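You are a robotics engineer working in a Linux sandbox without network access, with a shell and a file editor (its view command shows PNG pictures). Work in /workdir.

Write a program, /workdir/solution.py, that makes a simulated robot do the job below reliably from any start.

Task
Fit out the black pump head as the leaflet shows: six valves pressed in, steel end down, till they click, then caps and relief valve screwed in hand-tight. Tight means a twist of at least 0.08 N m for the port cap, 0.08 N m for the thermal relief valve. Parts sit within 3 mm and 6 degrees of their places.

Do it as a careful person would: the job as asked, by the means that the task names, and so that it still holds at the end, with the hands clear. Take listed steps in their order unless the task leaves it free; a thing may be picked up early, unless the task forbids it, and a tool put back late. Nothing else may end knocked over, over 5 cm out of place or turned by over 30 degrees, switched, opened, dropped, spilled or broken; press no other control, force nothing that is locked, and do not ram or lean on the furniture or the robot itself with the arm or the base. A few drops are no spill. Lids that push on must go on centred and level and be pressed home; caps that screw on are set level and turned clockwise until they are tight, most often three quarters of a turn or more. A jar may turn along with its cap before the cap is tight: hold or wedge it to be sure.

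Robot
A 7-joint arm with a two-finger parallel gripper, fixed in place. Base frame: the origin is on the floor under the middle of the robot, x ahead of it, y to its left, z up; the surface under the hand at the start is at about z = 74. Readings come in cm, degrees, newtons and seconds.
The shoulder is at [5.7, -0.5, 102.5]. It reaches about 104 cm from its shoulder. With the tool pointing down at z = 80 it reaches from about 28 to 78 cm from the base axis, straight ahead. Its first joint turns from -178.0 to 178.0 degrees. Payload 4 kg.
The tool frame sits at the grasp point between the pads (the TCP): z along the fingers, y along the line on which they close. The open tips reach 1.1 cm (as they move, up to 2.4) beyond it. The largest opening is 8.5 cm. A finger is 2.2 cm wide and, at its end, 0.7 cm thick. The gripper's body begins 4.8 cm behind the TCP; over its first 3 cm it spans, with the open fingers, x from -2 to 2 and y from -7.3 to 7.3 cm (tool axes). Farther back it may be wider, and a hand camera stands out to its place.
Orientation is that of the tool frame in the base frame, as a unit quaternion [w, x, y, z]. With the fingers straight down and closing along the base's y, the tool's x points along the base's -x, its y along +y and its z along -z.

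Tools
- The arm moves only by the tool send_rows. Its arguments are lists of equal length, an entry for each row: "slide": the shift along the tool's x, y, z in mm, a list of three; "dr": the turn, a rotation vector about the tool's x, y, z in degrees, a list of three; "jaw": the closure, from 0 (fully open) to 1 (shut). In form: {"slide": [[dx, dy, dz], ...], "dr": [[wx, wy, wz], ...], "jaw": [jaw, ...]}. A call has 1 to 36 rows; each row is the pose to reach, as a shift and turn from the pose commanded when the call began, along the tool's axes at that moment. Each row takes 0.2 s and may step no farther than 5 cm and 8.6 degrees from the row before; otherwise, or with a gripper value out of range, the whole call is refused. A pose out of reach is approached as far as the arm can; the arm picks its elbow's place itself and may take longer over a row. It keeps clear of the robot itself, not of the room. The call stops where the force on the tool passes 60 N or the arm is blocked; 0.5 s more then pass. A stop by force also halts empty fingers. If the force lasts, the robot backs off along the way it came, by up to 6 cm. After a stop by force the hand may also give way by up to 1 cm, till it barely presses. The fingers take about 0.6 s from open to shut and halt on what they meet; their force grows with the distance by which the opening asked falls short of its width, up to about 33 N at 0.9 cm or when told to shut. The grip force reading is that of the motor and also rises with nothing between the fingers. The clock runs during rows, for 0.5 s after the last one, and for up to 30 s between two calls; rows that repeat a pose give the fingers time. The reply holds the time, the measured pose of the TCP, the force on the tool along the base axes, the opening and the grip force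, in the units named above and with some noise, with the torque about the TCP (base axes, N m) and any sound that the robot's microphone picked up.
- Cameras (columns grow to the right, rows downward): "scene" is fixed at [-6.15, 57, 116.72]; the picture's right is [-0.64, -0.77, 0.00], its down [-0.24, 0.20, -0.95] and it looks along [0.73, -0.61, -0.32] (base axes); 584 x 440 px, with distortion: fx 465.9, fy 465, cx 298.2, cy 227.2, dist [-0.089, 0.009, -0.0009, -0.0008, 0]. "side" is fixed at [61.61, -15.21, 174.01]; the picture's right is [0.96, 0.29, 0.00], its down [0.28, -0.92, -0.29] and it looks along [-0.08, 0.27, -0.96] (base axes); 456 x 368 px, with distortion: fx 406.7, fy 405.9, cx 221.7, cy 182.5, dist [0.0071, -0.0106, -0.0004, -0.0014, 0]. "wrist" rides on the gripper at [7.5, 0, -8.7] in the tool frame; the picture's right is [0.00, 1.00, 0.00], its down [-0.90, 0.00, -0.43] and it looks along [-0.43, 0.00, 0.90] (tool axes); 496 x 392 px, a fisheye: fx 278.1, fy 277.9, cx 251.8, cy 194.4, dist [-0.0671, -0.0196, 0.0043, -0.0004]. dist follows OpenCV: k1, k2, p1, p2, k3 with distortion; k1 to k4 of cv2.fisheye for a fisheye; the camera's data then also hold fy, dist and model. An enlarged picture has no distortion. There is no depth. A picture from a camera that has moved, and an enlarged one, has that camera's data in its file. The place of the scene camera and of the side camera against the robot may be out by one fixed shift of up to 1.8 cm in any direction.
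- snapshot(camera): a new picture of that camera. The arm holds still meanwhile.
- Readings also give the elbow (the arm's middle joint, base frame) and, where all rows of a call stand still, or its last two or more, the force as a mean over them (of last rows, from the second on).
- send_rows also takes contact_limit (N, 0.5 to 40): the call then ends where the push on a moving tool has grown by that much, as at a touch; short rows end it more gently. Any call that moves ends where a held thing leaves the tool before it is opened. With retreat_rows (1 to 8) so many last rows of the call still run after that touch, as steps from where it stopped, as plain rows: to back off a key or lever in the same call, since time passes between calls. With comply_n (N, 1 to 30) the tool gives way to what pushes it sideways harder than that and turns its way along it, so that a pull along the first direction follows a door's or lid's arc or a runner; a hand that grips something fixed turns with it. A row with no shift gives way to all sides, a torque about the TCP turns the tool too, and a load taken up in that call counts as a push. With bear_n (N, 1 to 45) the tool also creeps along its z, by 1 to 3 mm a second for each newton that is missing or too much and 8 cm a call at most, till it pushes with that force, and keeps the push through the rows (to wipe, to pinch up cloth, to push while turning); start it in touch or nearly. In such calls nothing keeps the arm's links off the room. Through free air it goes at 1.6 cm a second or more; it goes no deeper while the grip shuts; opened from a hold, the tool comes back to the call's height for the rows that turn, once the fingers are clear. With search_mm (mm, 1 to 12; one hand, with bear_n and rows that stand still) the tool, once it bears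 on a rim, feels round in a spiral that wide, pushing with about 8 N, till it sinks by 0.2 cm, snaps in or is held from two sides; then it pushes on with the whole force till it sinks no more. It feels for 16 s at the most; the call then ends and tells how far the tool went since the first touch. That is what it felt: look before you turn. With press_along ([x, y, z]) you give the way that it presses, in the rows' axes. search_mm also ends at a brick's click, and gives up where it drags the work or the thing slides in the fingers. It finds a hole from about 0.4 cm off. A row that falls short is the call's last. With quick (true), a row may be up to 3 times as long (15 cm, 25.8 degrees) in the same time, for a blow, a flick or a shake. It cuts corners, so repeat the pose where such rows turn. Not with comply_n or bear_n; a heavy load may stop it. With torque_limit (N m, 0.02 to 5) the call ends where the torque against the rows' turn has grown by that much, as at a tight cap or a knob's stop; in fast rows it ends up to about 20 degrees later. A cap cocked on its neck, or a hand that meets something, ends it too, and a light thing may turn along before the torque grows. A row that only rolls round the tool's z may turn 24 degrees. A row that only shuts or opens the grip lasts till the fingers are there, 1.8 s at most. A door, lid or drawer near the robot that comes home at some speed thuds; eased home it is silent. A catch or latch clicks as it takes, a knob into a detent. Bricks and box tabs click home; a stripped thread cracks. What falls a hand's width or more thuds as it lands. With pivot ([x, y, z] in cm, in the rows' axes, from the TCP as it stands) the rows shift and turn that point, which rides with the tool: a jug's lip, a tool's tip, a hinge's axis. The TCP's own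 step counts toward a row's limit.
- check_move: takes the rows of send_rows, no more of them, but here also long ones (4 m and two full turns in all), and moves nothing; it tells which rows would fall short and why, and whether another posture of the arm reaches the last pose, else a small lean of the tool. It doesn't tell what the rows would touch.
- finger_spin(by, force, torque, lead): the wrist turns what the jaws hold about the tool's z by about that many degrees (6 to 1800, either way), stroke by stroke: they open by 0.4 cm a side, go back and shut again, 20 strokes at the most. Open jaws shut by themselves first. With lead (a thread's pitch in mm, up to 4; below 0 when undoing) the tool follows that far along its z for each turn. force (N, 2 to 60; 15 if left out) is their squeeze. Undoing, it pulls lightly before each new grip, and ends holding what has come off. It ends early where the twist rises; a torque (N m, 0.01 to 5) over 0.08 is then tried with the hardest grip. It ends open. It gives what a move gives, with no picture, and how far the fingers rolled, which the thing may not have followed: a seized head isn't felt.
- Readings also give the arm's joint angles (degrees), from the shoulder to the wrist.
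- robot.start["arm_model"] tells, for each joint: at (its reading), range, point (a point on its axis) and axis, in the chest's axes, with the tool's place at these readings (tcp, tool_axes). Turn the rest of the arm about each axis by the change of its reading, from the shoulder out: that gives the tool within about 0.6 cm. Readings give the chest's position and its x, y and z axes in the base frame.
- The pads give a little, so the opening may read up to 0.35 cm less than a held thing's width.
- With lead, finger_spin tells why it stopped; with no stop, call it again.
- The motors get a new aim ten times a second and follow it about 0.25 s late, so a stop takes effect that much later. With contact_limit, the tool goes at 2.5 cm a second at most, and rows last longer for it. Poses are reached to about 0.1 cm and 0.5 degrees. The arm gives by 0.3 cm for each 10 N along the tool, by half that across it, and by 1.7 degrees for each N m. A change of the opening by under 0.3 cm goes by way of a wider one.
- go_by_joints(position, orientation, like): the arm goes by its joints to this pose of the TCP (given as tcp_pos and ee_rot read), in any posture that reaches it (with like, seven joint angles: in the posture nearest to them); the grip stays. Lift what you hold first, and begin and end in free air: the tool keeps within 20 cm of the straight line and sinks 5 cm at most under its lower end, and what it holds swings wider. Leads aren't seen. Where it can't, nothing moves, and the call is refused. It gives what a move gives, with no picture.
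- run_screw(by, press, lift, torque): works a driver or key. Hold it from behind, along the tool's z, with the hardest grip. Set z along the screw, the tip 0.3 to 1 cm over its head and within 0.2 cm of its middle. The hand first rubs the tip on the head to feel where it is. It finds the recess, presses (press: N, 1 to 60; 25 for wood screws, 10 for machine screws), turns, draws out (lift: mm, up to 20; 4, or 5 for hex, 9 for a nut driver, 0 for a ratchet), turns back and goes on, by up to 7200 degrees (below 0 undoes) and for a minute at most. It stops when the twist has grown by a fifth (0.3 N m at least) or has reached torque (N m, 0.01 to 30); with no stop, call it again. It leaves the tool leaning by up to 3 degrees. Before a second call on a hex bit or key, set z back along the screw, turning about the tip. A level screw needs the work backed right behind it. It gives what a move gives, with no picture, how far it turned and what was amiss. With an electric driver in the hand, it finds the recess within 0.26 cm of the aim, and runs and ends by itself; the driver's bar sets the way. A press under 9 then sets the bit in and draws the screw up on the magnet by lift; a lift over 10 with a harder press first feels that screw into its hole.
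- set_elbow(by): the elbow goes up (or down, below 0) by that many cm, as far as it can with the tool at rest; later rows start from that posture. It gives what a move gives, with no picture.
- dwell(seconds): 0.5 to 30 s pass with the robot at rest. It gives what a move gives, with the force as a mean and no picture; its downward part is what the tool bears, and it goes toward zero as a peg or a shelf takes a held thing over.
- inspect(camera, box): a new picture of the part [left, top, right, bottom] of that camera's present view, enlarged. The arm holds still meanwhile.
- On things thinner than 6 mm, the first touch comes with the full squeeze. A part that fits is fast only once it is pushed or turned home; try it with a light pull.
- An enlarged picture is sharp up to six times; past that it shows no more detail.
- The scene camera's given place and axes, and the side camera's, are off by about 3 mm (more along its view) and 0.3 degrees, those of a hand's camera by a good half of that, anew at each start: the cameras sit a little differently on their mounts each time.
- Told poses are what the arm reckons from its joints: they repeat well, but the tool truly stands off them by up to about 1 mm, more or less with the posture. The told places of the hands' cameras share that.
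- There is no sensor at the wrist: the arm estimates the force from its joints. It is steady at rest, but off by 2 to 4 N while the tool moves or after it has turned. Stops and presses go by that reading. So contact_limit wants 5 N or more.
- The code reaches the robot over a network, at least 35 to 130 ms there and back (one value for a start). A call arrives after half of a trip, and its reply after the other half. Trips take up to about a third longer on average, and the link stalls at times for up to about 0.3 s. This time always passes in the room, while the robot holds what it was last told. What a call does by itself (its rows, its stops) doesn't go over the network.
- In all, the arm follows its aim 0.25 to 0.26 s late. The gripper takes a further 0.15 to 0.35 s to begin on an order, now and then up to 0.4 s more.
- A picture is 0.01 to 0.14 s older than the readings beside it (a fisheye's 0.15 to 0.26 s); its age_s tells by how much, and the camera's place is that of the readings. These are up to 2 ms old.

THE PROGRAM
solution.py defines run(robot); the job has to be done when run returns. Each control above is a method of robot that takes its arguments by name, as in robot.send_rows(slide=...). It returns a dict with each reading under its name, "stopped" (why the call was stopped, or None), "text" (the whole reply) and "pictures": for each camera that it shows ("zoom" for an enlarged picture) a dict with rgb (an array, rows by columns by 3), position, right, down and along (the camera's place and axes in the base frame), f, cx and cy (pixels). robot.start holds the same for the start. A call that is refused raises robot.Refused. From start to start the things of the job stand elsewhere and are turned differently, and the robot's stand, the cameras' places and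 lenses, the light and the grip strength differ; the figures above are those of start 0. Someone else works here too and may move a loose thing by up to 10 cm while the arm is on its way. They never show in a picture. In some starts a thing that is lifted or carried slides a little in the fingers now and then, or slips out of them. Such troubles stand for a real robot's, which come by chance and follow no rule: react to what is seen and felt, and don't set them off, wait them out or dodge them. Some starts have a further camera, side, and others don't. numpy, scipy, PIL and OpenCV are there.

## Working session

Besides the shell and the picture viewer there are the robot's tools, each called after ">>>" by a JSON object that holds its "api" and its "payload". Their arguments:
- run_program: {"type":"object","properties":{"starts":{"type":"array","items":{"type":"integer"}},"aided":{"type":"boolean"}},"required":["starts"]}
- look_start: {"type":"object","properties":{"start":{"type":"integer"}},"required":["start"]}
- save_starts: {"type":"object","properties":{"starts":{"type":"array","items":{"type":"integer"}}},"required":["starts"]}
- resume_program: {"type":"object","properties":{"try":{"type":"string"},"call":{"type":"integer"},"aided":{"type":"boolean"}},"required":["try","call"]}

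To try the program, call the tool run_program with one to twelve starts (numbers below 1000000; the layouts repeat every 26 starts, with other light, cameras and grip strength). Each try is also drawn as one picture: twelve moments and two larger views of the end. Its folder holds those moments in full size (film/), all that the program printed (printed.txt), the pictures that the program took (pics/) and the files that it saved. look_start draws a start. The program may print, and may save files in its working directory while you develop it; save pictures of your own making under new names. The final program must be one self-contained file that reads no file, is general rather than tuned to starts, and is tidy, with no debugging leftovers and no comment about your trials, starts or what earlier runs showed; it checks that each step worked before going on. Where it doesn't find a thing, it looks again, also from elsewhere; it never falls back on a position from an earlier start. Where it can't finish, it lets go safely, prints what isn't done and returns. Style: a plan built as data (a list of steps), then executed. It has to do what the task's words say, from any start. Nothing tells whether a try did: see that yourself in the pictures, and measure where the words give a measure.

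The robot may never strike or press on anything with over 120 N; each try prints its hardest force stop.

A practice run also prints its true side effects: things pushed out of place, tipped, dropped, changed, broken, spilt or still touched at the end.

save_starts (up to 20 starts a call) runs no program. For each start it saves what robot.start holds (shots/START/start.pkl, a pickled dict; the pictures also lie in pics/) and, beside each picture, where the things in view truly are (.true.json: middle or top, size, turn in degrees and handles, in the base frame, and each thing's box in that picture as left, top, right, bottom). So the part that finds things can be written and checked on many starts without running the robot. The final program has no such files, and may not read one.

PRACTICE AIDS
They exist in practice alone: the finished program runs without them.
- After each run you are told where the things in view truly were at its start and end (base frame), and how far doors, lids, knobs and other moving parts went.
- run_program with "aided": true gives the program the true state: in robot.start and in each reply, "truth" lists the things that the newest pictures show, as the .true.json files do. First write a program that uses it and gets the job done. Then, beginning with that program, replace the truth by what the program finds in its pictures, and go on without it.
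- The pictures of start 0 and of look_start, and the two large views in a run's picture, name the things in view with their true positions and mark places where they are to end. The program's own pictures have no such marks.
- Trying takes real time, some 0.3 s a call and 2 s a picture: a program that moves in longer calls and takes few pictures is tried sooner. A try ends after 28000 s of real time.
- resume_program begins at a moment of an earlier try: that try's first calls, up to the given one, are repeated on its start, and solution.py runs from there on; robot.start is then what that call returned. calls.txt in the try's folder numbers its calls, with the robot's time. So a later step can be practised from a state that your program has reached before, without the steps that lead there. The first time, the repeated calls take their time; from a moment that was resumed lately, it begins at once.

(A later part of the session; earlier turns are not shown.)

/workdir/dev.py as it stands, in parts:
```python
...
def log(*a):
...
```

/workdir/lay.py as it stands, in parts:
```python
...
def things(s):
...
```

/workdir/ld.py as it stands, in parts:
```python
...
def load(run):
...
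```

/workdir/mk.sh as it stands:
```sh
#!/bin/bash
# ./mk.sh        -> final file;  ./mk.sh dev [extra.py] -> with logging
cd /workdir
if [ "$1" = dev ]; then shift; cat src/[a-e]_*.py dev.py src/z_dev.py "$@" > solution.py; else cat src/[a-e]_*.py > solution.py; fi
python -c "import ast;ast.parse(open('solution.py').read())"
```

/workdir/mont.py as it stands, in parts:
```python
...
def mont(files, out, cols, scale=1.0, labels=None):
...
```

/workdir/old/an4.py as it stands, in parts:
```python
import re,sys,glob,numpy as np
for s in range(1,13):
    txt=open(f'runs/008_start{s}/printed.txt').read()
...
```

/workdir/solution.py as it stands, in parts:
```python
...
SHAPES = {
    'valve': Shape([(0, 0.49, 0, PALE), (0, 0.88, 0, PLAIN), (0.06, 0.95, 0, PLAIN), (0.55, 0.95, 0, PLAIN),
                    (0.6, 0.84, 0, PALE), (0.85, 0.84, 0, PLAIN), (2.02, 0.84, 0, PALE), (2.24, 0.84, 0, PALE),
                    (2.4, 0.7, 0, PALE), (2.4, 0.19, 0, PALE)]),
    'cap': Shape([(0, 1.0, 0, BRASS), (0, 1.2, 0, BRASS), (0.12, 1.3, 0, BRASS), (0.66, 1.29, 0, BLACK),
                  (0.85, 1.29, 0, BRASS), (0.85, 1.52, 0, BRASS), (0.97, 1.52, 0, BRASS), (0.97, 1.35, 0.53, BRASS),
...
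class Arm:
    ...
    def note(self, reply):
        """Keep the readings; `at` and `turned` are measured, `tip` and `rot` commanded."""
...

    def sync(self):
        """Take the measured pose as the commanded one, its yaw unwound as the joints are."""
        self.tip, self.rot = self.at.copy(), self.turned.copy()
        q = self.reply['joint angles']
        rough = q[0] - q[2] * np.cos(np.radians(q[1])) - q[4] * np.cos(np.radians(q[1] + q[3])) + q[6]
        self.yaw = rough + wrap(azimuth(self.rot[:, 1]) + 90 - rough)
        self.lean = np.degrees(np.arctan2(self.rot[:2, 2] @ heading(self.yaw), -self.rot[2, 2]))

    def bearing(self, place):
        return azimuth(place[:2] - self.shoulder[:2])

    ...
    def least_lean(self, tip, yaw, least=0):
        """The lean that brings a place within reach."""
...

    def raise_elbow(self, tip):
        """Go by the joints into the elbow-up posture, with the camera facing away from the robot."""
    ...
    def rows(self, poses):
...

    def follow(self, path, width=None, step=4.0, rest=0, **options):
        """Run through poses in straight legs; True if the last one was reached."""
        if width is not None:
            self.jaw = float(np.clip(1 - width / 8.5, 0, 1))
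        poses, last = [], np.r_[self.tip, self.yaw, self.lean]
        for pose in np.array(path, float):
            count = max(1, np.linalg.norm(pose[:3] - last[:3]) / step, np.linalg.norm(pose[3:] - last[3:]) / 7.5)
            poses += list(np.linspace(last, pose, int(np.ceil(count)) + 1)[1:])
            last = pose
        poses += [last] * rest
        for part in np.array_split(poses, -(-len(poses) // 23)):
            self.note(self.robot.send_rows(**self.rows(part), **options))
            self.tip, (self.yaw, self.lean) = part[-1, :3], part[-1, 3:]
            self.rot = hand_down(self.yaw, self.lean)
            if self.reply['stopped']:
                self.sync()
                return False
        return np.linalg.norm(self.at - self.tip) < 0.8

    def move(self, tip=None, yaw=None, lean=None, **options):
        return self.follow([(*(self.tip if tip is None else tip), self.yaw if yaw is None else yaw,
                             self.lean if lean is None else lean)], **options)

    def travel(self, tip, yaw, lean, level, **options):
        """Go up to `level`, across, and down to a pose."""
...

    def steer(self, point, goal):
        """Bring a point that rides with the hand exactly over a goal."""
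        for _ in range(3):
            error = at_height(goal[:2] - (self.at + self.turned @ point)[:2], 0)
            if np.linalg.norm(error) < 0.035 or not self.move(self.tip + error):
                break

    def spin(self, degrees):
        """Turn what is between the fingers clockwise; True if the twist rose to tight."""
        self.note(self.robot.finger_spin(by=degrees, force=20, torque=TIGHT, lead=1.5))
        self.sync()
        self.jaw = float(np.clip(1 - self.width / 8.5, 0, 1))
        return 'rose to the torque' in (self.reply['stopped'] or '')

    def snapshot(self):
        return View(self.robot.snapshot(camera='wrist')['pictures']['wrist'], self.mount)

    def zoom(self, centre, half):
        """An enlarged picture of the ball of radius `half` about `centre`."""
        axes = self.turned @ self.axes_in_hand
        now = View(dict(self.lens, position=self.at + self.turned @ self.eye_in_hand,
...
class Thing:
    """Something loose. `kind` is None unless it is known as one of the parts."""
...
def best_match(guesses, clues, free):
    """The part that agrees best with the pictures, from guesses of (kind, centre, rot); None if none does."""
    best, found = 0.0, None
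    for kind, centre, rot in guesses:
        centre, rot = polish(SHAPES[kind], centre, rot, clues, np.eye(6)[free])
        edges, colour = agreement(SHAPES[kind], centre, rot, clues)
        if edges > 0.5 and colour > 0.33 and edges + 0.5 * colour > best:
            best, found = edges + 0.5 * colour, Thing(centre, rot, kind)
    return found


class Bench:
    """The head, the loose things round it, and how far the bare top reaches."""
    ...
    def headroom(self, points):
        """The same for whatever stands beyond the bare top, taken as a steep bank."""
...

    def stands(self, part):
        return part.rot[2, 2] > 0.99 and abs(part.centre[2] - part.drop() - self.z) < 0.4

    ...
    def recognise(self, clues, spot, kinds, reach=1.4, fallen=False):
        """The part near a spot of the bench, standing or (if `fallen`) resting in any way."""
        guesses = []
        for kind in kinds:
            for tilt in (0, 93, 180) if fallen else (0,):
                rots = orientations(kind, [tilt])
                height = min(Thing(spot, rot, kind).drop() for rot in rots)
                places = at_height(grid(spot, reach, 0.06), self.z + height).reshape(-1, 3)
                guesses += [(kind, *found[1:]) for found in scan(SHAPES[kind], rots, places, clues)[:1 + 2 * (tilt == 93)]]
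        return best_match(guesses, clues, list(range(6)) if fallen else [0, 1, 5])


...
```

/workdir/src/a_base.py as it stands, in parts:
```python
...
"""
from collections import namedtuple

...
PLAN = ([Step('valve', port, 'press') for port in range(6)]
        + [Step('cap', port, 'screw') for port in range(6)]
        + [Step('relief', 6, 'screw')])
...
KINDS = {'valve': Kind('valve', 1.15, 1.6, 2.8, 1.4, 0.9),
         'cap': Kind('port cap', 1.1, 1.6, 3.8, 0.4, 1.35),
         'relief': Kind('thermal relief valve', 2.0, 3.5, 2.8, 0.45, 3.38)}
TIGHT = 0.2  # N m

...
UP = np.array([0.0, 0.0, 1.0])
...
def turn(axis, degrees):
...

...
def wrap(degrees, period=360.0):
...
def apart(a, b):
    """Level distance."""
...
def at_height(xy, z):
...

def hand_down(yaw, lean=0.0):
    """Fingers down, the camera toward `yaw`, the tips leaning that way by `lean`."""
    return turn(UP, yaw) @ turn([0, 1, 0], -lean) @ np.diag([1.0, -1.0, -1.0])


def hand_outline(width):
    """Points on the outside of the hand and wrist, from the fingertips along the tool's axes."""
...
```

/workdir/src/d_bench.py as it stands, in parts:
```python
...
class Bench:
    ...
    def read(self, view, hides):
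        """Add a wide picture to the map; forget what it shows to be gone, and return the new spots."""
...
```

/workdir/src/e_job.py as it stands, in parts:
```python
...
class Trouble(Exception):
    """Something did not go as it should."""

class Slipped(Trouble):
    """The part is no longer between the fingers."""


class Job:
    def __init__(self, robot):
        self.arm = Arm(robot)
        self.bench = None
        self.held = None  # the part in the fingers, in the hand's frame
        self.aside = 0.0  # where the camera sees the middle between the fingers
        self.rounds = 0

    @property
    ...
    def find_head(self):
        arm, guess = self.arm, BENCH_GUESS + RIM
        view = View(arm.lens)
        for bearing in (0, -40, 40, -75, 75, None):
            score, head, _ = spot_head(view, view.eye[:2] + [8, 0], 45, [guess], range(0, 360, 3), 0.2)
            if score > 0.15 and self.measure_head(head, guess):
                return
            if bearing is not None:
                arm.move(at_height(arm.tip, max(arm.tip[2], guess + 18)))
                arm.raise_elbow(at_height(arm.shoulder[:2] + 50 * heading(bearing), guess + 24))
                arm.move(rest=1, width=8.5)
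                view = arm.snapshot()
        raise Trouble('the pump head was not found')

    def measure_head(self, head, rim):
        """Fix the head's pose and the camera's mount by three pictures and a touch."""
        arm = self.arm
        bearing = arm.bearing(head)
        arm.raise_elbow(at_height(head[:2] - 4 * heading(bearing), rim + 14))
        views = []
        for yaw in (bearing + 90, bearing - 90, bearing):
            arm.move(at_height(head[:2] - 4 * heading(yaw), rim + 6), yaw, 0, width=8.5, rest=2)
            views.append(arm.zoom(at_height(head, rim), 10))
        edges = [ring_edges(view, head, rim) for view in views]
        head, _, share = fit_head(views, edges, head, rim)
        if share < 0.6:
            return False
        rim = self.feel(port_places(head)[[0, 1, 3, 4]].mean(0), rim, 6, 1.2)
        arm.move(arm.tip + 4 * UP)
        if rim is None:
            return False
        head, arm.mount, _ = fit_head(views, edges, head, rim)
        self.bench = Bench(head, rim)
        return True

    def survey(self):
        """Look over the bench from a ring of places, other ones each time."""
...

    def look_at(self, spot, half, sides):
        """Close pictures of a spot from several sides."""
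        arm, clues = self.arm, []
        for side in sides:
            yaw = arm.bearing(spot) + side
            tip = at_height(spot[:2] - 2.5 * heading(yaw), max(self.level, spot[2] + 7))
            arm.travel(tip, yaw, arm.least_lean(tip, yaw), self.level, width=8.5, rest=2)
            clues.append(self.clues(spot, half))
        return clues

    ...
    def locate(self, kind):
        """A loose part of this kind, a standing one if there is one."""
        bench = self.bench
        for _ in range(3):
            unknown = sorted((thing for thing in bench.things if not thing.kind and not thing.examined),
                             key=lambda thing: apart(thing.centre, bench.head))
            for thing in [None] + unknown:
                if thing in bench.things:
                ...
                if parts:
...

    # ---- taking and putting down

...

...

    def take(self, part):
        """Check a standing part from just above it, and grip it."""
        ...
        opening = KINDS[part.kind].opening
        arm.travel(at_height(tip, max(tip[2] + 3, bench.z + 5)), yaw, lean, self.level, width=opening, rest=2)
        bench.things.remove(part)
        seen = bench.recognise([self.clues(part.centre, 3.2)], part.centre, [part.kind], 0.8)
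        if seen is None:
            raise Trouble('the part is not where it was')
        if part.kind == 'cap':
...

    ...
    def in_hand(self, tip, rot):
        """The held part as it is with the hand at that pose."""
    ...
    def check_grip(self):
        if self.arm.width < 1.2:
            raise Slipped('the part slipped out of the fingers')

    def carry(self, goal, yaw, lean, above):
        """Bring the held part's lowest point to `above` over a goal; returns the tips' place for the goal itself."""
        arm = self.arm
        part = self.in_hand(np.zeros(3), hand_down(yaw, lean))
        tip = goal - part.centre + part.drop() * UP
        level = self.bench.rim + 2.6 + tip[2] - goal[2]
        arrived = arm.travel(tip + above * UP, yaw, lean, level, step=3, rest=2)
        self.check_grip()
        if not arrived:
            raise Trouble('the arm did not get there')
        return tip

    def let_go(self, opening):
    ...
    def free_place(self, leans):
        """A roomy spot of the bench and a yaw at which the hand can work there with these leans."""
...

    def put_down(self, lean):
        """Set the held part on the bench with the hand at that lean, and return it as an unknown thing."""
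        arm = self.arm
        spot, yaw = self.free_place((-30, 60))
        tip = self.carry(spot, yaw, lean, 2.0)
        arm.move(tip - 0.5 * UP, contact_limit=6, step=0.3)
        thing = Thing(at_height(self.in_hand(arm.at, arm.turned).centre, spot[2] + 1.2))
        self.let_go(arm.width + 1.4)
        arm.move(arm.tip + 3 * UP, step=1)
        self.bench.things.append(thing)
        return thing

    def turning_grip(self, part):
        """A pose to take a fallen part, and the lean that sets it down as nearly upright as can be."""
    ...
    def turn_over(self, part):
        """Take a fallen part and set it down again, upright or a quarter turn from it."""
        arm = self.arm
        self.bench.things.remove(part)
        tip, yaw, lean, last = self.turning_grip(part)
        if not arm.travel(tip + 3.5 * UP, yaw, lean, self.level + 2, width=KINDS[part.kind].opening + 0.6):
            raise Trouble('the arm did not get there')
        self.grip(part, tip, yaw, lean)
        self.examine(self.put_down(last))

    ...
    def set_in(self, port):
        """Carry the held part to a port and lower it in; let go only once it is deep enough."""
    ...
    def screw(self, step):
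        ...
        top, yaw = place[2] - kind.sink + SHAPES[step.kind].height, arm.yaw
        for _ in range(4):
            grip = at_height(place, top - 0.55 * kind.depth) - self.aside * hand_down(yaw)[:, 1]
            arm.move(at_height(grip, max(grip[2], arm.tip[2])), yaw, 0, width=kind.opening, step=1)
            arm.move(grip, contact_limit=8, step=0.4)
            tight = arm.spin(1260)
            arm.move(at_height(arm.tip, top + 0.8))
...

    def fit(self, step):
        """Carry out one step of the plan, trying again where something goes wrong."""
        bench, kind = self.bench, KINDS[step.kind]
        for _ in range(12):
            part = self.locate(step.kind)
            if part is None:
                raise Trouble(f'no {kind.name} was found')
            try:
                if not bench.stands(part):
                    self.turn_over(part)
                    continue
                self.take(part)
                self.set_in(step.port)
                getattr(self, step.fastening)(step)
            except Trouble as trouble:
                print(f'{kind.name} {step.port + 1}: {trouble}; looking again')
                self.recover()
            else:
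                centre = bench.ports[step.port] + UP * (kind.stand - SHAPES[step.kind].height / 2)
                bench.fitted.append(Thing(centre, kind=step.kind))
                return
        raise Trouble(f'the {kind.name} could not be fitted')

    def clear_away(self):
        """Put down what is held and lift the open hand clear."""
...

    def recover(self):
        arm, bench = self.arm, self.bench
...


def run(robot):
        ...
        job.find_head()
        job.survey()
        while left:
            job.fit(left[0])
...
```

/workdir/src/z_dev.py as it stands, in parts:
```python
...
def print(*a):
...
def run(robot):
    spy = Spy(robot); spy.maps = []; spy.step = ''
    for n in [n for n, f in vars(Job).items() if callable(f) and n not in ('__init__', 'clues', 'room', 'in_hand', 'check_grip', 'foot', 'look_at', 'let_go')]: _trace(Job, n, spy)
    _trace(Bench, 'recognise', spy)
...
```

```bash
cd /workdir && sed -n 236,246p runs/008_start2/printed.txt | cut -c1-260; echo; sed -n 200,228p runs/008_start8/printed.txt | cut -c1-260; echo; sed -n 146,154p runs/008_start10/printed.txt | cut -c1-260;  sed -n 164,176p runs/008_start10/printed.txt | cut -c1-260; sed -n 218,225p runs/008_start10/printed.txt | cut -c1-260; python - <<'E'
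import json,glob
f=sorted(glob.glob('/workdir/shots/13/pics/*side*.true.json')+glob.glob('/workdir/shots/13/pics/*wrist*.true.json'))[0]
for t in json.load(open(f))['things']:
    if t['name'] not in ('check valve','port cap'): print(str(t)[:250])
E
```

```text
  #176 send_rows t=220.2 p=[52.13, 19.16, 82.59] F=[-0.7, -0.7, -0.2] w=3.25 g=0.0 q=[21, 40, -2, 93, 2, 47, -1]  
   held [-0.07 -0.17  6.49] tilt 0 yaw -54.0 [52.0, 19.3, 76.1]
  #178 send_rows{'contact_limit': 8} t=222.0 p=[52.11, 19.2, 79.53] F=[0.9, 0.8, -0.3] w=3.25 g=0.0 q=[21, 43, -2, 94, 2, 43, -1]  
  #179 send_rows t=223.4 p=[52.12, 19.19, 79.56] F=[1.3, -1.1, -0.6] w=1.72 g=22.7 q=[21, 43, -2, 94, 2, 43, -1]  
   held [-0.11 -0.05  3.36] tilt 2 yaw -54.0 [52.0, 19.2, 76.2]
  #181 send_rows t=224.8 p=[52.05, 19.21, 88.01] F=[1.1, 0.4, -0.7] w=0.0 g=18.5 q=[21, 35, -2, 90, 2, 55, -1]  
   held [ 0.14 -0.77 11.31] tilt 5 yaw -54.0 [51.9, 20.0, 76.7]
  #182 send_rows t=225.6 p=[51.76, 19.92, 87.99] F=[-0.5, 3.9, -0.5] w=0.0 g=18.5 q=[21, 35, -3, 90, 1, 55, 0] stopped in row 2: the held thing left the tool; the commanded pose is now the measured one 
   held [-0.51  4.3  12.85] tilt 95 yaw 27.0 [53.0, 15.9, 75.1]
   LOST
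  #183 dwell{'seconds': 2} t=228.2 p=[51.93, 19.5, 87.99] F=[2.6, 0.3, 0.7] w=0.0 g=18.5 q=[21, 35, -3, 90, 2, 55, -1]  

  #150 send_rows t=207.0 p=[41.56, -34.66, 80.97] F=[0.2, -0.4, 0.7] w=4.2 g=0.0 q=[-34, 41, 15, 95, -13, 46, -13]  
   held [-0.02 -0.21  5.87] tilt 0 yaw -38.0 [41.7, -34.6, 75.1]
  #152 send_rows{'contact_limit': 8} t=208.9 p=[41.58, -34.71, 77.92] F=[-0.6, 0.5, -0.3] w=4.2 g=0.0 q=[-35, 44, 14, 96, -14, 42, -12]  
  #153 send_rows t=210.3 p=[41.57, -34.71, 78.03] F=[-0.4, 0.4, 2.3] w=2.72 g=30.2 q=[-35, 44, 14, 96, -14, 42, -12]  
   held [-0.13 -0.01  2.93] tilt 0 yaw -38.0 [41.5, -34.6, 75.1]
  #155 send_rows t=212.0 p=[41.6, -34.6, 86.57] F=[-0.6, -0.3, -2.1] w=2.72 g=30.0 q=[-34, 36, 17, 92, -12, 54, -14]  
   held [ 0.   -0.03  2.97] tilt 0 yaw -38.0 [41.6, -34.6, 83.6]
  #156 send_rows t=214.2 p=[51.08, -24.26, 85.23] F=[-0.6, -1.1, -0.7] w=2.72 g=30.1 q=[-21, 39, 12, 89, -9, 53, -16]  
   held [-0.1  -0.    2.93] tilt 0 yaw -22.0 [51.0, -24.2, 82.3]
  #158 send_rows{'contact_limit': 6} t=215.6 p=[51.15, -24.27, 84.99] F=[0.0, 0.6, 0.7] w=2.72 g=29.9 q=[-21, 39, 12, 89, -9, 53, -16] stopped in row 3: the force on the tool changed by as much as was asked; the commanded pose now lies on the row's line, as fa
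   held [-0.09 -0.02  2.89] tilt 0 yaw -22.0 [51.1, -24.2, 82.1]
   end err [-0.01 -0.09  1.56]
  #159 send_rows t=216.9 p=[51.06, -24.25, 85.0] F=[0.5, 0.2, 0.0] w=4.0 g=0.1 q=[-21, 39, 12, 89, -9, 53, -16]  ['heard: thud']
  #160 send_rows t=217.7 p=[51.05, -24.22, 86.47] F=[0.6, 0.5, -1.7] w=4.0 g=0.1 q=[-21, 38, 12, 88, -9, 55, -16]  
   held [ 2.81 -2.32  5.26] tilt 90 yaw 141.0 [54.6, -25.0, 81.2]
== cap 5
  #161 send_rows t=219.9 p=[32.71, -33.46, 86.56] F=[1.5, 1.7, -0.5] w=4.2 g=0.1 q=[-43, 29, 13, 106, -8, 46, 8]  
   grasp gap 7.63 yaw -1 lean 0
  #163 send_rows t=221.8 p=[35.22, -36.59, 80.86] F=[1.6, 1.0, -1.0] w=4.2 g=0.0 q=[-44, 39, 11, 101, -10, 42, 9]  
   held [ 0.07 -0.06  5.76] tilt 0 yaw 158.0 [35.3, -36.6, 75.1]
  #165 send_rows{'contact_limit': 8} t=223.8 p=[35.2, -36.63, 77.82] F=[-1.1, 0.0, 1.1] w=4.2 g=0.1 q=[-45, 42, 11, 102, -11, 38, 10]  
  #166 send_rows t=225.2 p=[35.21, -36.62, 77.85] F=[-0.9, 0.1, 1.0] w=2.72 g=29.9 q=[-45, 42, 11, 102, -11, 38, 10]  
   held [0.06 0.05 2.75] tilt 0 yaw 158.0 [35.2, -36.7, 75.1]
  #168 send_rows t=226.8 p=[35.22, -36.57, 86.3] F=[0.1, -0.7, -0.3] w=2.72 g=29.9 q=[-43, 33, 13, 98, -9, 50, 8]  
   held [0.02 0.03 2.7 ] tilt 0 yaw 158.0 [35.2, -36.6, 83.6]
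  #169 send_rows t=229.0 p=[51.17, -28.64, 85.57] F=[-0.7, 0.0, -0.4] w=0.0 g=23.9 q=[-28, 41, 8, 83, -6, 56, 4] stopped in row 8: the held thing left the tool; the commanded pose is now the measured one 
   held [ 0.92 -4.94  4.35] tilt 90 yaw 141.0 [54.6, -25.0, 81.2]
   LOST
  #170 dwell{'seconds': 2} t=231.6 p=[51.17, -28.66, 85.59] F=[-0.9, 0.1, -0.1] w=0.0 g=24.3 q=[-28, 41, 8, 83, -6, 56, 4]  

  #111 send_rows t=155.2 p=[43.18, -36.77, 80.84] F=[0.2, 0.1, -1.3] w=4.23 g=0.0 q=[-42, 44, 5, 89, -4, 48, 15]  
   held [ 0.04 -0.01  5.74] tilt 0 yaw -63.0 [43.2, -36.8, 75.1]
  #113 send_rows{'contact_limit': 8} t=157.1 p=[43.18, -36.8, 77.83] F=[0.3, -0.6, 1.6] w=4.23 g=0.0 q=[-42, 46, 4, 90, -4, 44, 15]  
  #114 send_rows t=158.6 p=[43.17, -36.8, 77.83] F=[-0.6, -1.0, 1.1] w=2.67 g=20.4 q=[-42, 46, 4, 90, -4, 44, 15]  
   held [ 0.03 -0.03  2.73] tilt 1 yaw -63.0 [43.2, -36.8, 75.1]
  #116 send_rows t=160.1 p=[43.16, -36.8, 86.26] F=[0.6, -0.3, -1.0] w=0.0 g=16.6 q=[-42, 39, 5, 86, -4, 55, 15]  
   held [ 5.52  1.72 11.16] tilt 180 yaw 134.0 [46.8, -41.3, 75.1]
  #117 send_rows t=160.9 p=[43.27, -36.7, 86.26] F=[0.3, 0.2, 1.3] w=0.0 g=16.8 q=[-42, 39, 5, 86, -4, 55, 15] stopped in row 2: the held thing left the tool; the commanded pose is now the measured one 
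   held [ 5.46  1.9  11.17] tilt 180 yaw 134.0 [46.8, -41.3, 75.1]
  #125 send_rows{'contact_limit': 8} t=170.9 p=[37.89, -50.29, 77.83] F=[-0.3, 1.5, -0.4] w=4.21 g=0.0 q=[-53, 54, 9, 72, -9, 55, 14]  
  #126 send_rows t=172.5 p=[37.89, -50.29, 77.86] F=[0.5, 2.2, -1.8] w=2.67 g=20.6 q=[-53, 54, 9, 72, -9, 55, 14]  
   held [ 0.01 -0.    2.76] tilt 0 yaw 161.0 [37.9, -50.3, 75.1]
  #128 send_rows t=174.0 p=[37.85, -50.25, 86.36] F=[-0.1, 0.6, -2.9] w=2.67 g=20.9 q=[-53, 48, 10, 68, -8, 65, 14]  
   held [-0.07 -0.    2.76] tilt 0 yaw 161.0 [37.8, -50.2, 83.6]
  #129 send_rows t=177.2 p=[56.09, -28.95, 84.99] F=[-1.1, 3.6, -0.3] w=2.67 g=21.2 q=[-28, 46, 3, 73, -3, 60, 10]  
   held [0.03 0.04 2.69] tilt 0 yaw -172.0 [56.1, -29.0, 82.3]
  #131 send_rows{'contact_limit': 6} t=178.6 p=[56.18, -28.93, 84.88] F=[-0.8, -0.5, 2.3] w=2.67 g=20.6 q=[-28, 47, 3, 73, -3, 60, 10] stopped in row 3: the force on the tool changed by as much as was asked; the commanded pose now lies on the row's line, as fa
   held [ 0.01 -0.04  2.78] tilt 0 yaw -172.0 [56.2, -28.9, 82.1]
   end err [ 0.01 -0.08  1.62]
  #132 send_rows t=179.9 p=[56.05, -28.94, 84.87] F=[0.2, -2.3, -1.0] w=4.03 g=0.1 q=[-28, 46, 3, 73, -3, 60, 10]  ['heard: thud']
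  #133 send_rows t=180.7 p=[56.1, -29.0, 86.44] F=[1.2, -3.0, -2.0] w=4.03 g=0.1 q=[-28, 45, 3, 72, -3, 62, 10]  
   held [-3.59 -8.27  5.42] tilt 44 yaw -149.0 [55.8, -20.0, 81.0]
   held [ 0.04 -0.06  5.69] tilt 0 yaw -62.0 [37.0, -38.1, 75.1]
  #165 send_rows{'contact_limit': 8} t=217.7 p=[36.9, -38.13, 77.76] F=[2.7, 1.7, 0.9] w=4.23 g=0.1 q=[-48, 44, 6, 97, -6, 40, 24]  
  #166 send_rows t=219.1 p=[36.91, -38.14, 77.77] F=[3.3, 2.1, 0.4] w=2.67 g=20.8 q=[-48, 44, 6, 97, -6, 40, 24]  
   held [0.02 0.06 2.67] tilt 0 yaw -62.0 [36.9, -38.2, 75.1]
  #168 send_rows t=220.8 p=[36.9, -38.16, 86.13] F=[3.0, 1.8, -1.4] w=0.0 g=16.1 q=[-47, 36, 7, 93, -5, 52, 24]  
   held [ 0.63 -2.58 10.83] tilt 90 yaw -56.0 [38.8, -36.3, 75.3]
  #169 send_rows t=221.6 p=[37.06, -37.98, 86.1] F=[3.3, 0.7, 0.5] w=0.0 g=16.0 q=[-47, 36, 7, 93, -5, 52, 24] stopped in row 1: the held thing left the tool; the commanded pose is now the measured one 
   held [ 0.58 -2.3  10.81] tilt 90 yaw -56.0 [38.8, -36.3, 75.3]
{'name': 'thermal relief valve', 'centre': [76.5, 18.6, 76.1], 'size': [2.5, 2.2, 4.3], 'yaw': -69.0, 'tilt': 0, 'foot_top_z': [74.0, 78.3], 'box': [321, 176, 333, 188]}
```

```bash
cd /workdir && cat > t9.py <<'E'
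exec(open('ld.py').read())
P,h,m,rim,wood=load('011_start10')
L=open('runs/011_start10/log.txt').read().split('\n')
i=[k for k,l in enumerate(L) if 'recognise <valve [52.6' in l][0]
ns=[int(re.search(r'#(\d+)',l)[1])+1 for l in L[i-2:i]]
Q=[p['pic']['rgb'] for p in P if p['n'] in ns]+[p['pic']['rgb'] for p in P if p['tag']=='valve 0/take' or p['tag']=='valve 0/measure_grip']
P2=pickle.load(open('runs/010_start7/pics.pkl','rb'))
print([(p['n'],p['tag']) for p in P2][:80])
Q+=[p['pic']['rgb'] for p in P2 if p['pic'].get('model')!='fisheye'][4:12]
mont(Q,'v/a.png',4,0.7)
E
python t9.py
```

```text
[(3, 'head'), (5, 'head'), (7, 'head'), (15, 'head'), (17, 'check valve up'), (19, 'check valve up'), (21, 'check valve up'), (35, 'check valve up'), (37, 'check valve lying'), (39, 'check valve lying'), (41, 'check valve lying'), (43, 'check valve lying'), (57, 'check valve lying'), (59, 'check valve down'), (61, 'check valve down'), (63, 'check valve down'), (77, 'check valve down'), (79, 'check valve lying2'), (81, 'check valve lying2'), (95, 'check valve lying2'), (97, 'check valve lying2'), (99, 'port cap up'), (101, 'port cap up'), (103, 'port cap up'), (106, 'port cap up'), (121, 'port cap up'), (123, 'port cap lying'), (125, 'port cap lying'), (127, 'port cap lying'), (129, 'port cap lying'), (143, 'port cap lying'), (145, 'port cap down'), (147, 'port cap down'), (149, 'port cap down'), (163, 'port cap down'), (165, 'port cap lying2'), (167, 'port cap lying2'), (181, 'port cap lying2'), (183, 'port cap lying2'), (185, 'thermal relief valve up'), (187, 'thermal relief valve up'), (189, 'thermal relief valve up'), (192, 'thermal relief valve up'), (207, 'thermal relief valve up'), (209, 'thermal relief valve lying'), (211, 'thermal relief valve lying'), (213, 'thermal relief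 valve lying'), (215, 'thermal relief valve lying'), (229, 'thermal relief valve lying')]
```

View /workdir/v/a.png

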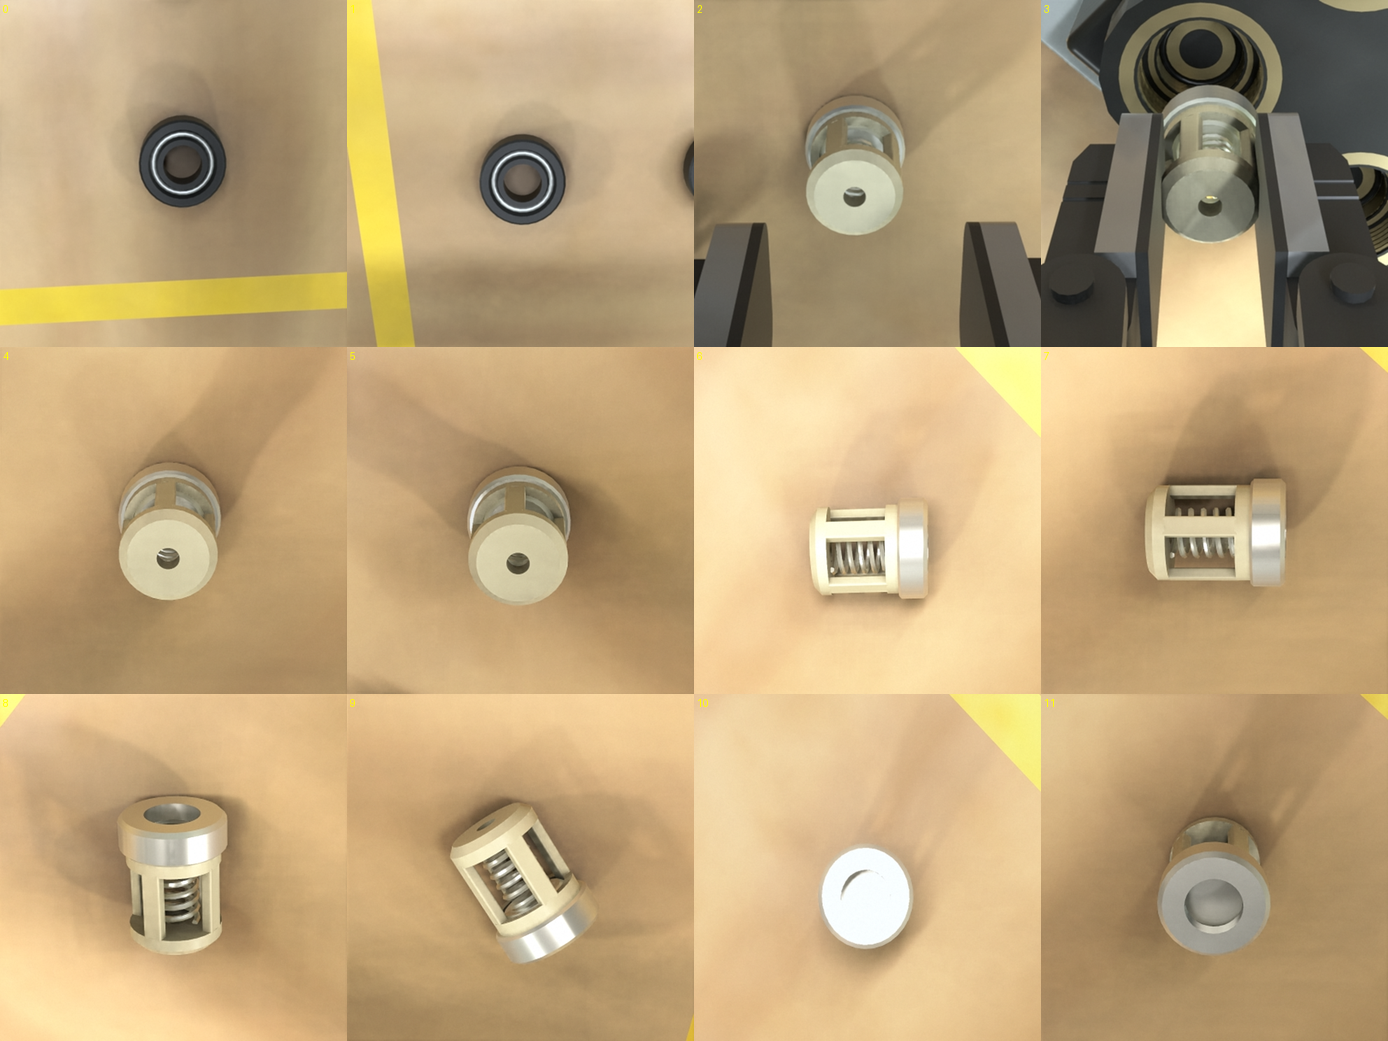

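```bash
cd /workdir && cp -r src old/src_011 && python - <<'E'
import re
def sub(f, a, b):
    s=open(f).read(); assert s.count(a)==1,(f,a,s.count(a)); open(f,'w').write(s.replace(a,b))
def between(f, a, b, new):
    s=open(f).read(); i=s.index(a); j=s.index(b,i) if b else len(s); open(f,'w').write(s[:i]+new+s[j:])
A,B,C,D,E=[f'src/{n}.py' for n in ('a_base','b_shape','c_arm','d_bench','e_job')]
sub(A,'from collections import','import re\nfrom collections import')
sub(A,'''def hand_down(yaw, lean=0.0):''','''def hand_down(yaw, lean=0.0, roll=0.0):''')
sub(A,'''turn(UP, yaw) @ turn([0, 1, 0], -lean) @ np.diag([1.0, -1.0, -1.0])''','''Rotation.from_euler('ZYX', [yaw, -lean, roll + 180], degrees=True).as_matrix()''')
sub(A,'TIGHT = 0.2  # N m','TIGHT, TIGHT_ENOUGH = 0.2, 0.11  # N m: the twist asked for, and the least accepted if the fingers slip first')
between(C,'    def sync(self):','    def bearing','''    def sync(self):
        """Take the measured pose as the commanded one, its yaw unwound as the joints are."""
        self.tip, self.rot = self.at.copy(), self.turned.copy()
        q = self.reply['joint angles']
        rough = q[0] - q[2] * np.cos(np.radians(q[1])) - q[4] * np.cos(np.radians(q[1] + q[3])) + q[6]
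        yaw, pitch, roll = Rotation.from_matrix(self.rot).as_euler('ZYX', degrees=True)
        self.yaw, self.lean, self.roll = rough + wrap(yaw - rough), -pitch, wrap(roll - 180)
        self.jaw = float(np.clip(1 - self.width / 8.5, 0, 1)) if self.width > 0.5 else 1.0

''')
sub(C,'''        self.jaw = float(np.clip(1 - self.width / 8.5, 0, 1)) if self.width > 0.5 else 1.0
''','')
between(C,'    def follow(self','    def move(','''    def follow(self, path, width=None, step=4.0, rest=0, **options):
        """Run through poses in straight legs; True if the last one was reached."""
        if width is not None:
            self.jaw = float(np.clip(1 - width / 8.5, 0, 1))
        poses, last = [], np.r_[self.tip, self.yaw, self.lean, self.roll]
        for pose in (np.r_[pose, 0.0] for pose in path):
            way = pose - last
            count = max(1, np.linalg.norm(way[:3]) / step, (np.hypot(*way[3:5]) + abs(way[5])) / 7.5)
            poses += list(np.linspace(last, pose, int(np.ceil(count)) + 1)[1:])
            last = pose
        poses += [last] * rest
        for part in np.array_split(poses, -(-len(poses) // 23)):
            self.note(self.robot.send_rows(**self.rows(part), **options))
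            self.tip, (self.yaw, self.lean, self.roll) = part[-1, :3], part[-1, 3:]
            self.rot = hand_down(*part[-1, 3:])
            if self.reply['stopped'] or 'out of reach' in self.reply['text']:
                self.sync()
                break
        return not self.reply['stopped'] and np.linalg.norm(self.at - last[:3]) < 0.8

''')
between(C,'    def steer(','    def snapshot','''    def steer(self, point, goal):
        """Bring a point that rides with the hand over a goal."""
        for _ in range(2):
            error = at_height(goal[:2] - (self.at + self.turned @ point)[:2], 0)
            if np.linalg.norm(error) < 0.08 or not self.move(self.tip + 0.7 * error):
                break

    def spin(self, way):
        """Screw what is between the fingers in (way 1) or out (-1); True if it turned tight."""
        for _ in range(2):
            self.note(self.robot.finger_spin(by=1080 * way, force=20, torque=TIGHT, lead=1.5 * way))
            why = self.reply['stopped'] or ''
            if why:
                break
        self.sync()
        self.jaw = float(np.clip(1 - self.width / 8.5, 0, 1))
        twist = re.search(r'about ([\\d.]+) N m', why)
        return float(twist[1]) >= TIGHT_ENOUGH if twist else 'rose to the torque' in why

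''')
sub(D,'for tilt in (0, 93, 180) if fallen else (0,):','for tilt in (0, 93, 180) if fallen else (0, 180):')
sub(D,'if edges > 0.5 and colour > 0.33 and edges + 0.5 * colour > best:','if edges > 0.52 and colour > 0.22 and edges + 0.5 * colour > best:')
sub(D,'best, found = 0.0, None','best, found = 0.78, None')
sub(D,'''    def stands(self, part):''','''    def loose(self, kind):
        return [thing for thing in self.things if thing.kind == kind]

    def lacks(self, kind):
        """Whether a part of this kind is neither fitted nor known to be at hand."""
        return sum(thing.kind == kind for thing in self.things + self.fitted) < sum(step.kind == kind for step in PLAN)

    def stands(self, part):''')
sub(E,'''        self.rounds = 0
''','''        self.last_seen = None  # where the part being worked on was last known to be
        self.rounds = 0
''')
sub(E,'''        self.bench = Bench(head, rim)
''','''        self.bench, self.last_seen = Bench(head, rim), head
''')
between(E,'    def look_at(','    # ---- taking','''    def look_at(self, spot, half):
        """Close pictures of a spot from three sides."""
        arm, clues = self.arm, []
        for side in sorted((-70, 0, 70), reverse=arm.yaw > arm.bearing(spot)):
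            yaw = arm.bearing(spot) + side
            tip = at_height(spot, max(self.level, spot[2] + 6))
            lean = arm.least_lean(tip, yaw)
            tip[2] -= 2 * min(0, self.bench.headroom(tip + hand_outline(8.5) @ hand_down(yaw, lean).T))
            arm.travel(tip, yaw, lean, self.level, width=8.5, rest=2)
            clues.append(self.clues(spot, half))
        return clues

    def examine(self, thing):
        """Find out what an unknown thing is and how it lies."""
        bench = self.bench
        spot = at_height(thing.centre, bench.z + 1.2)
        part = bench.recognise(self.look_at(spot, 4.5), spot, KINDS, 2.0, fallen=True)
        thing.examined, thing.kind = True, None
        if part:
            part.examined = True
            bench.things = [other for other in bench.things
                            if other is not thing and apart(other.centre, part.centre) > 1.8] + [part]

    def locate(self, kind):
        """The part to take next. While one of its kind is missing, search outward from where it was last seen."""
        bench = self.bench
        for _ in range(3):
            old = list(bench.things)
            if bench.lacks(kind):
                self.survey()
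            unknown = [thing for thing in bench.loose(None) if apart(thing.centre, bench.head) < 36]
            for thing in sorted(unknown, key=lambda thing: apart(thing.centre, self.last_seen) + 15 * (thing in old)):
                if bench.lacks(kind) and thing in bench.things and not thing.examined:
                    self.examine(thing)
            if bench.loose(kind):
                return min(bench.loose(kind), key=lambda part: (bench.stands(part), apart(part.centre, bench.head)))
            bench.things = [thing for thing in bench.things if thing.kind]
        raise Trouble(f'no {KINDS[kind].name} was found')

''')
sub(E,'''        arm.travel(at_height(tip, max(tip[2] + 3, bench.z + 5)), yaw, lean, self.level, width=opening, rest=2)
        bench.things.remove(part)
''','''        bench.things.remove(part)
        self.reach(at_height(tip, max(tip[2] + 3, bench.z + 5)), yaw, lean, self.level, width=opening, rest=2)
''')
sub(E,'''        if seen is None:
''','''        if seen is None or not bench.stands(seen):
''')
sub(E,'''    def take(self, part):''','''    def reach(self, *pose, **options):
        arrived = self.arm.travel(*pose, **options)
        if self.held:
            self.check_grip()
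        if not arrived:
            raise Trouble('the arm did not get there')

    def take(self, part):''')
sub(E,'''        arrived = arm.travel(tip + above * UP, yaw, lean, level, step=3, rest=2)
        self.check_grip()
        if not arrived:
            raise Trouble('the arm did not get there')
''','''        self.reach(tip + above * UP, yaw, lean, level, step=3, rest=2)
''')
sub(E,'''        arm = self.arm
        part = self.in_hand(np.zeros(3), hand_down(yaw, lean))''','''        part = self.in_hand(np.zeros(3), hand_down(yaw, lean))''')
sub(E,'''        if not arm.travel(tip + 3.5 * UP, yaw, lean, self.level + 2, width=KINDS[part.kind].opening + 0.6):
            raise Trouble('the arm did not get there')
''','''        self.reach(tip + 3.5 * UP, yaw, lean, self.level + 2, width=KINDS[part.kind].opening + 0.6)
''')
sub(E,'''        arm = self.arm
        self.bench.things.remove(part)
        tip, yaw, lean, last''','''        self.bench.things.remove(part)
        tip, yaw, lean, last''')
sub(E,'''            raise Slipped(''','''            raise Trouble(''')
between(E,'class Slipped','class Job','')
sub(E,'tight = arm.spin(1260)','tight = arm.spin(1)')
sub(E,'''        for _ in range(4):
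            grip =''','''        for _ in range(3):
            grip =''')
between(E,'    def fit(self','    def clear_away','''    def fit(self, step):
        """Carry out one step of the plan, trying again where something goes wrong."""
        bench, kind = self.bench, KINDS[step.kind]
        for _ in range(14):
            part = self.locate(step.kind)
            try:
                if bench.stands(part):
                    self.take(part)
                    self.set_in(step.port)
                    getattr(self, step.fastening)(step)
                    centre = bench.ports[step.port] + UP * (kind.stand - SHAPES[step.kind].height / 2)
                    return bench.fitted.append(Thing(centre, kind=step.kind))
                if part.examined:
                    self.turn_over(part)
                else:
                    self.examine(part)
            except Trouble as trouble:
                print(f'{kind.name} at port {step.port + 1}: {trouble}; trying again')
                self.last_seen = self.arm.at
                self.clear_away()
                self.arm.raise_elbow(at_height(bench.head, bench.z + 23))
        raise Trouble(f'the {kind.name} could not be fitted')

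''')
between(E,'    def recover(','def run','\n')
sub(E,'''        job.survey()
''','')
E
sed -i "s/'foot', 'look_at', 'let_go'/'foot', 'look_at', 'let_go', 'reach'/" src/z_dev.py
python - <<'E'
import numpy as np
exec(open('/workdir/src/a_base.py').read())
print(np.abs(hand_down(33,21)-turn(UP, 33) @ turn([0, 1, 0], -21) @ np.diag([1.0, -1.0, -1.0])).max())
E
./mk.sh dev; tail -42 src/e_job.py; python -m pyflakes solution.py 2>&1 | head
```

```text
1.249000902703301e-16
                    getattr(self, step.fastening)(step)
                    centre = bench.ports[step.port] + UP * (kind.stand - SHAPES[step.kind].height / 2)
                    return bench.fitted.append(Thing(centre, kind=step.kind))
                if part.examined:
                    self.turn_over(part)
                else:
                    self.examine(part)
            except Trouble as trouble:
                print(f'{kind.name} at port {step.port + 1}: {trouble}; trying again')
                self.last_seen = self.arm.at
                self.clear_away()
                self.arm.raise_elbow(at_height(bench.head, bench.z + 23))
        raise Trouble(f'the {kind.name} could not be fitted')

    def clear_away(self):
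        """Put down what is held and lift the open hand clear."""
        arm = self.arm
        try:
            if self.held and arm.width > 1.2:
                self.put_down(np.clip(arm.lean, -30, 60))
        except Trouble as trouble:
            print(trouble)
        self.let_go(max(arm.width + 0.8, 2.8))
        arm.move(at_height(arm.tip, max(arm.tip[2], self.level + 3)))


def run(robot):
    job, left = Job(robot), list(PLAN)
    try:
        job.find_head()
        while left:
            job.fit(left[0])
            left.pop(0)
    except (Trouble, robot.Refused) as trouble:
        print(f'Stopped: {trouble}.')
    if job.bench:
        job.clear_away()
        job.arm.move(job.arm.tip + 8 * UP)
    if left:
        print('Not done:', ', '.join(f'{KINDS[step.kind].name} {step.port + 1}' for step in left))
    else:
        print('All parts are fitted.')
python3.13: No module named pyflakes
```

```bash
cd /workdir && cat > ed.py <<'E'
def sub(f, a, b):
    s=open(f).read(); assert s.count(a)==1,(f,a,s.count(a)); open(f,'w').write(s.replace(a,b))
def between(f, a, b, new):
    s=open(f).read(); i=s.index(a); j=s.index(b,i) if b else len(s); open(f,'w').write(s[:i]+new+s[j:])
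A,B,C,D,E=[f'src/{n}.py' for n in ('a_base','b_shape','c_arm','d_bench','e_job')]
E
python - <<'X'
exec(open('ed.py').read())
between(E,'    def put_down(','    def turning_grip','''    def put_down(self, lean):
        """Set the held part on the bench with the hand at that lean."""
        arm = self.arm
        spot, yaw = self.free_place((-30, 60))
        tip = self.carry(spot, yaw, lean, 2.0)
        arm.move(tip - 0.5 * UP, contact_limit=6, step=0.3)
        self.bench.things.append(self.in_hand(arm.at, arm.turned))
        self.last_seen = spot
        self.let_go(arm.width + 1.4)
        arm.move(arm.tip + 3 * UP, step=1)

''')
sub(E,'self.examine(self.put_down(last))','self.put_down(last)')
X
./mk.sh dev
```

```text
(no output)
```

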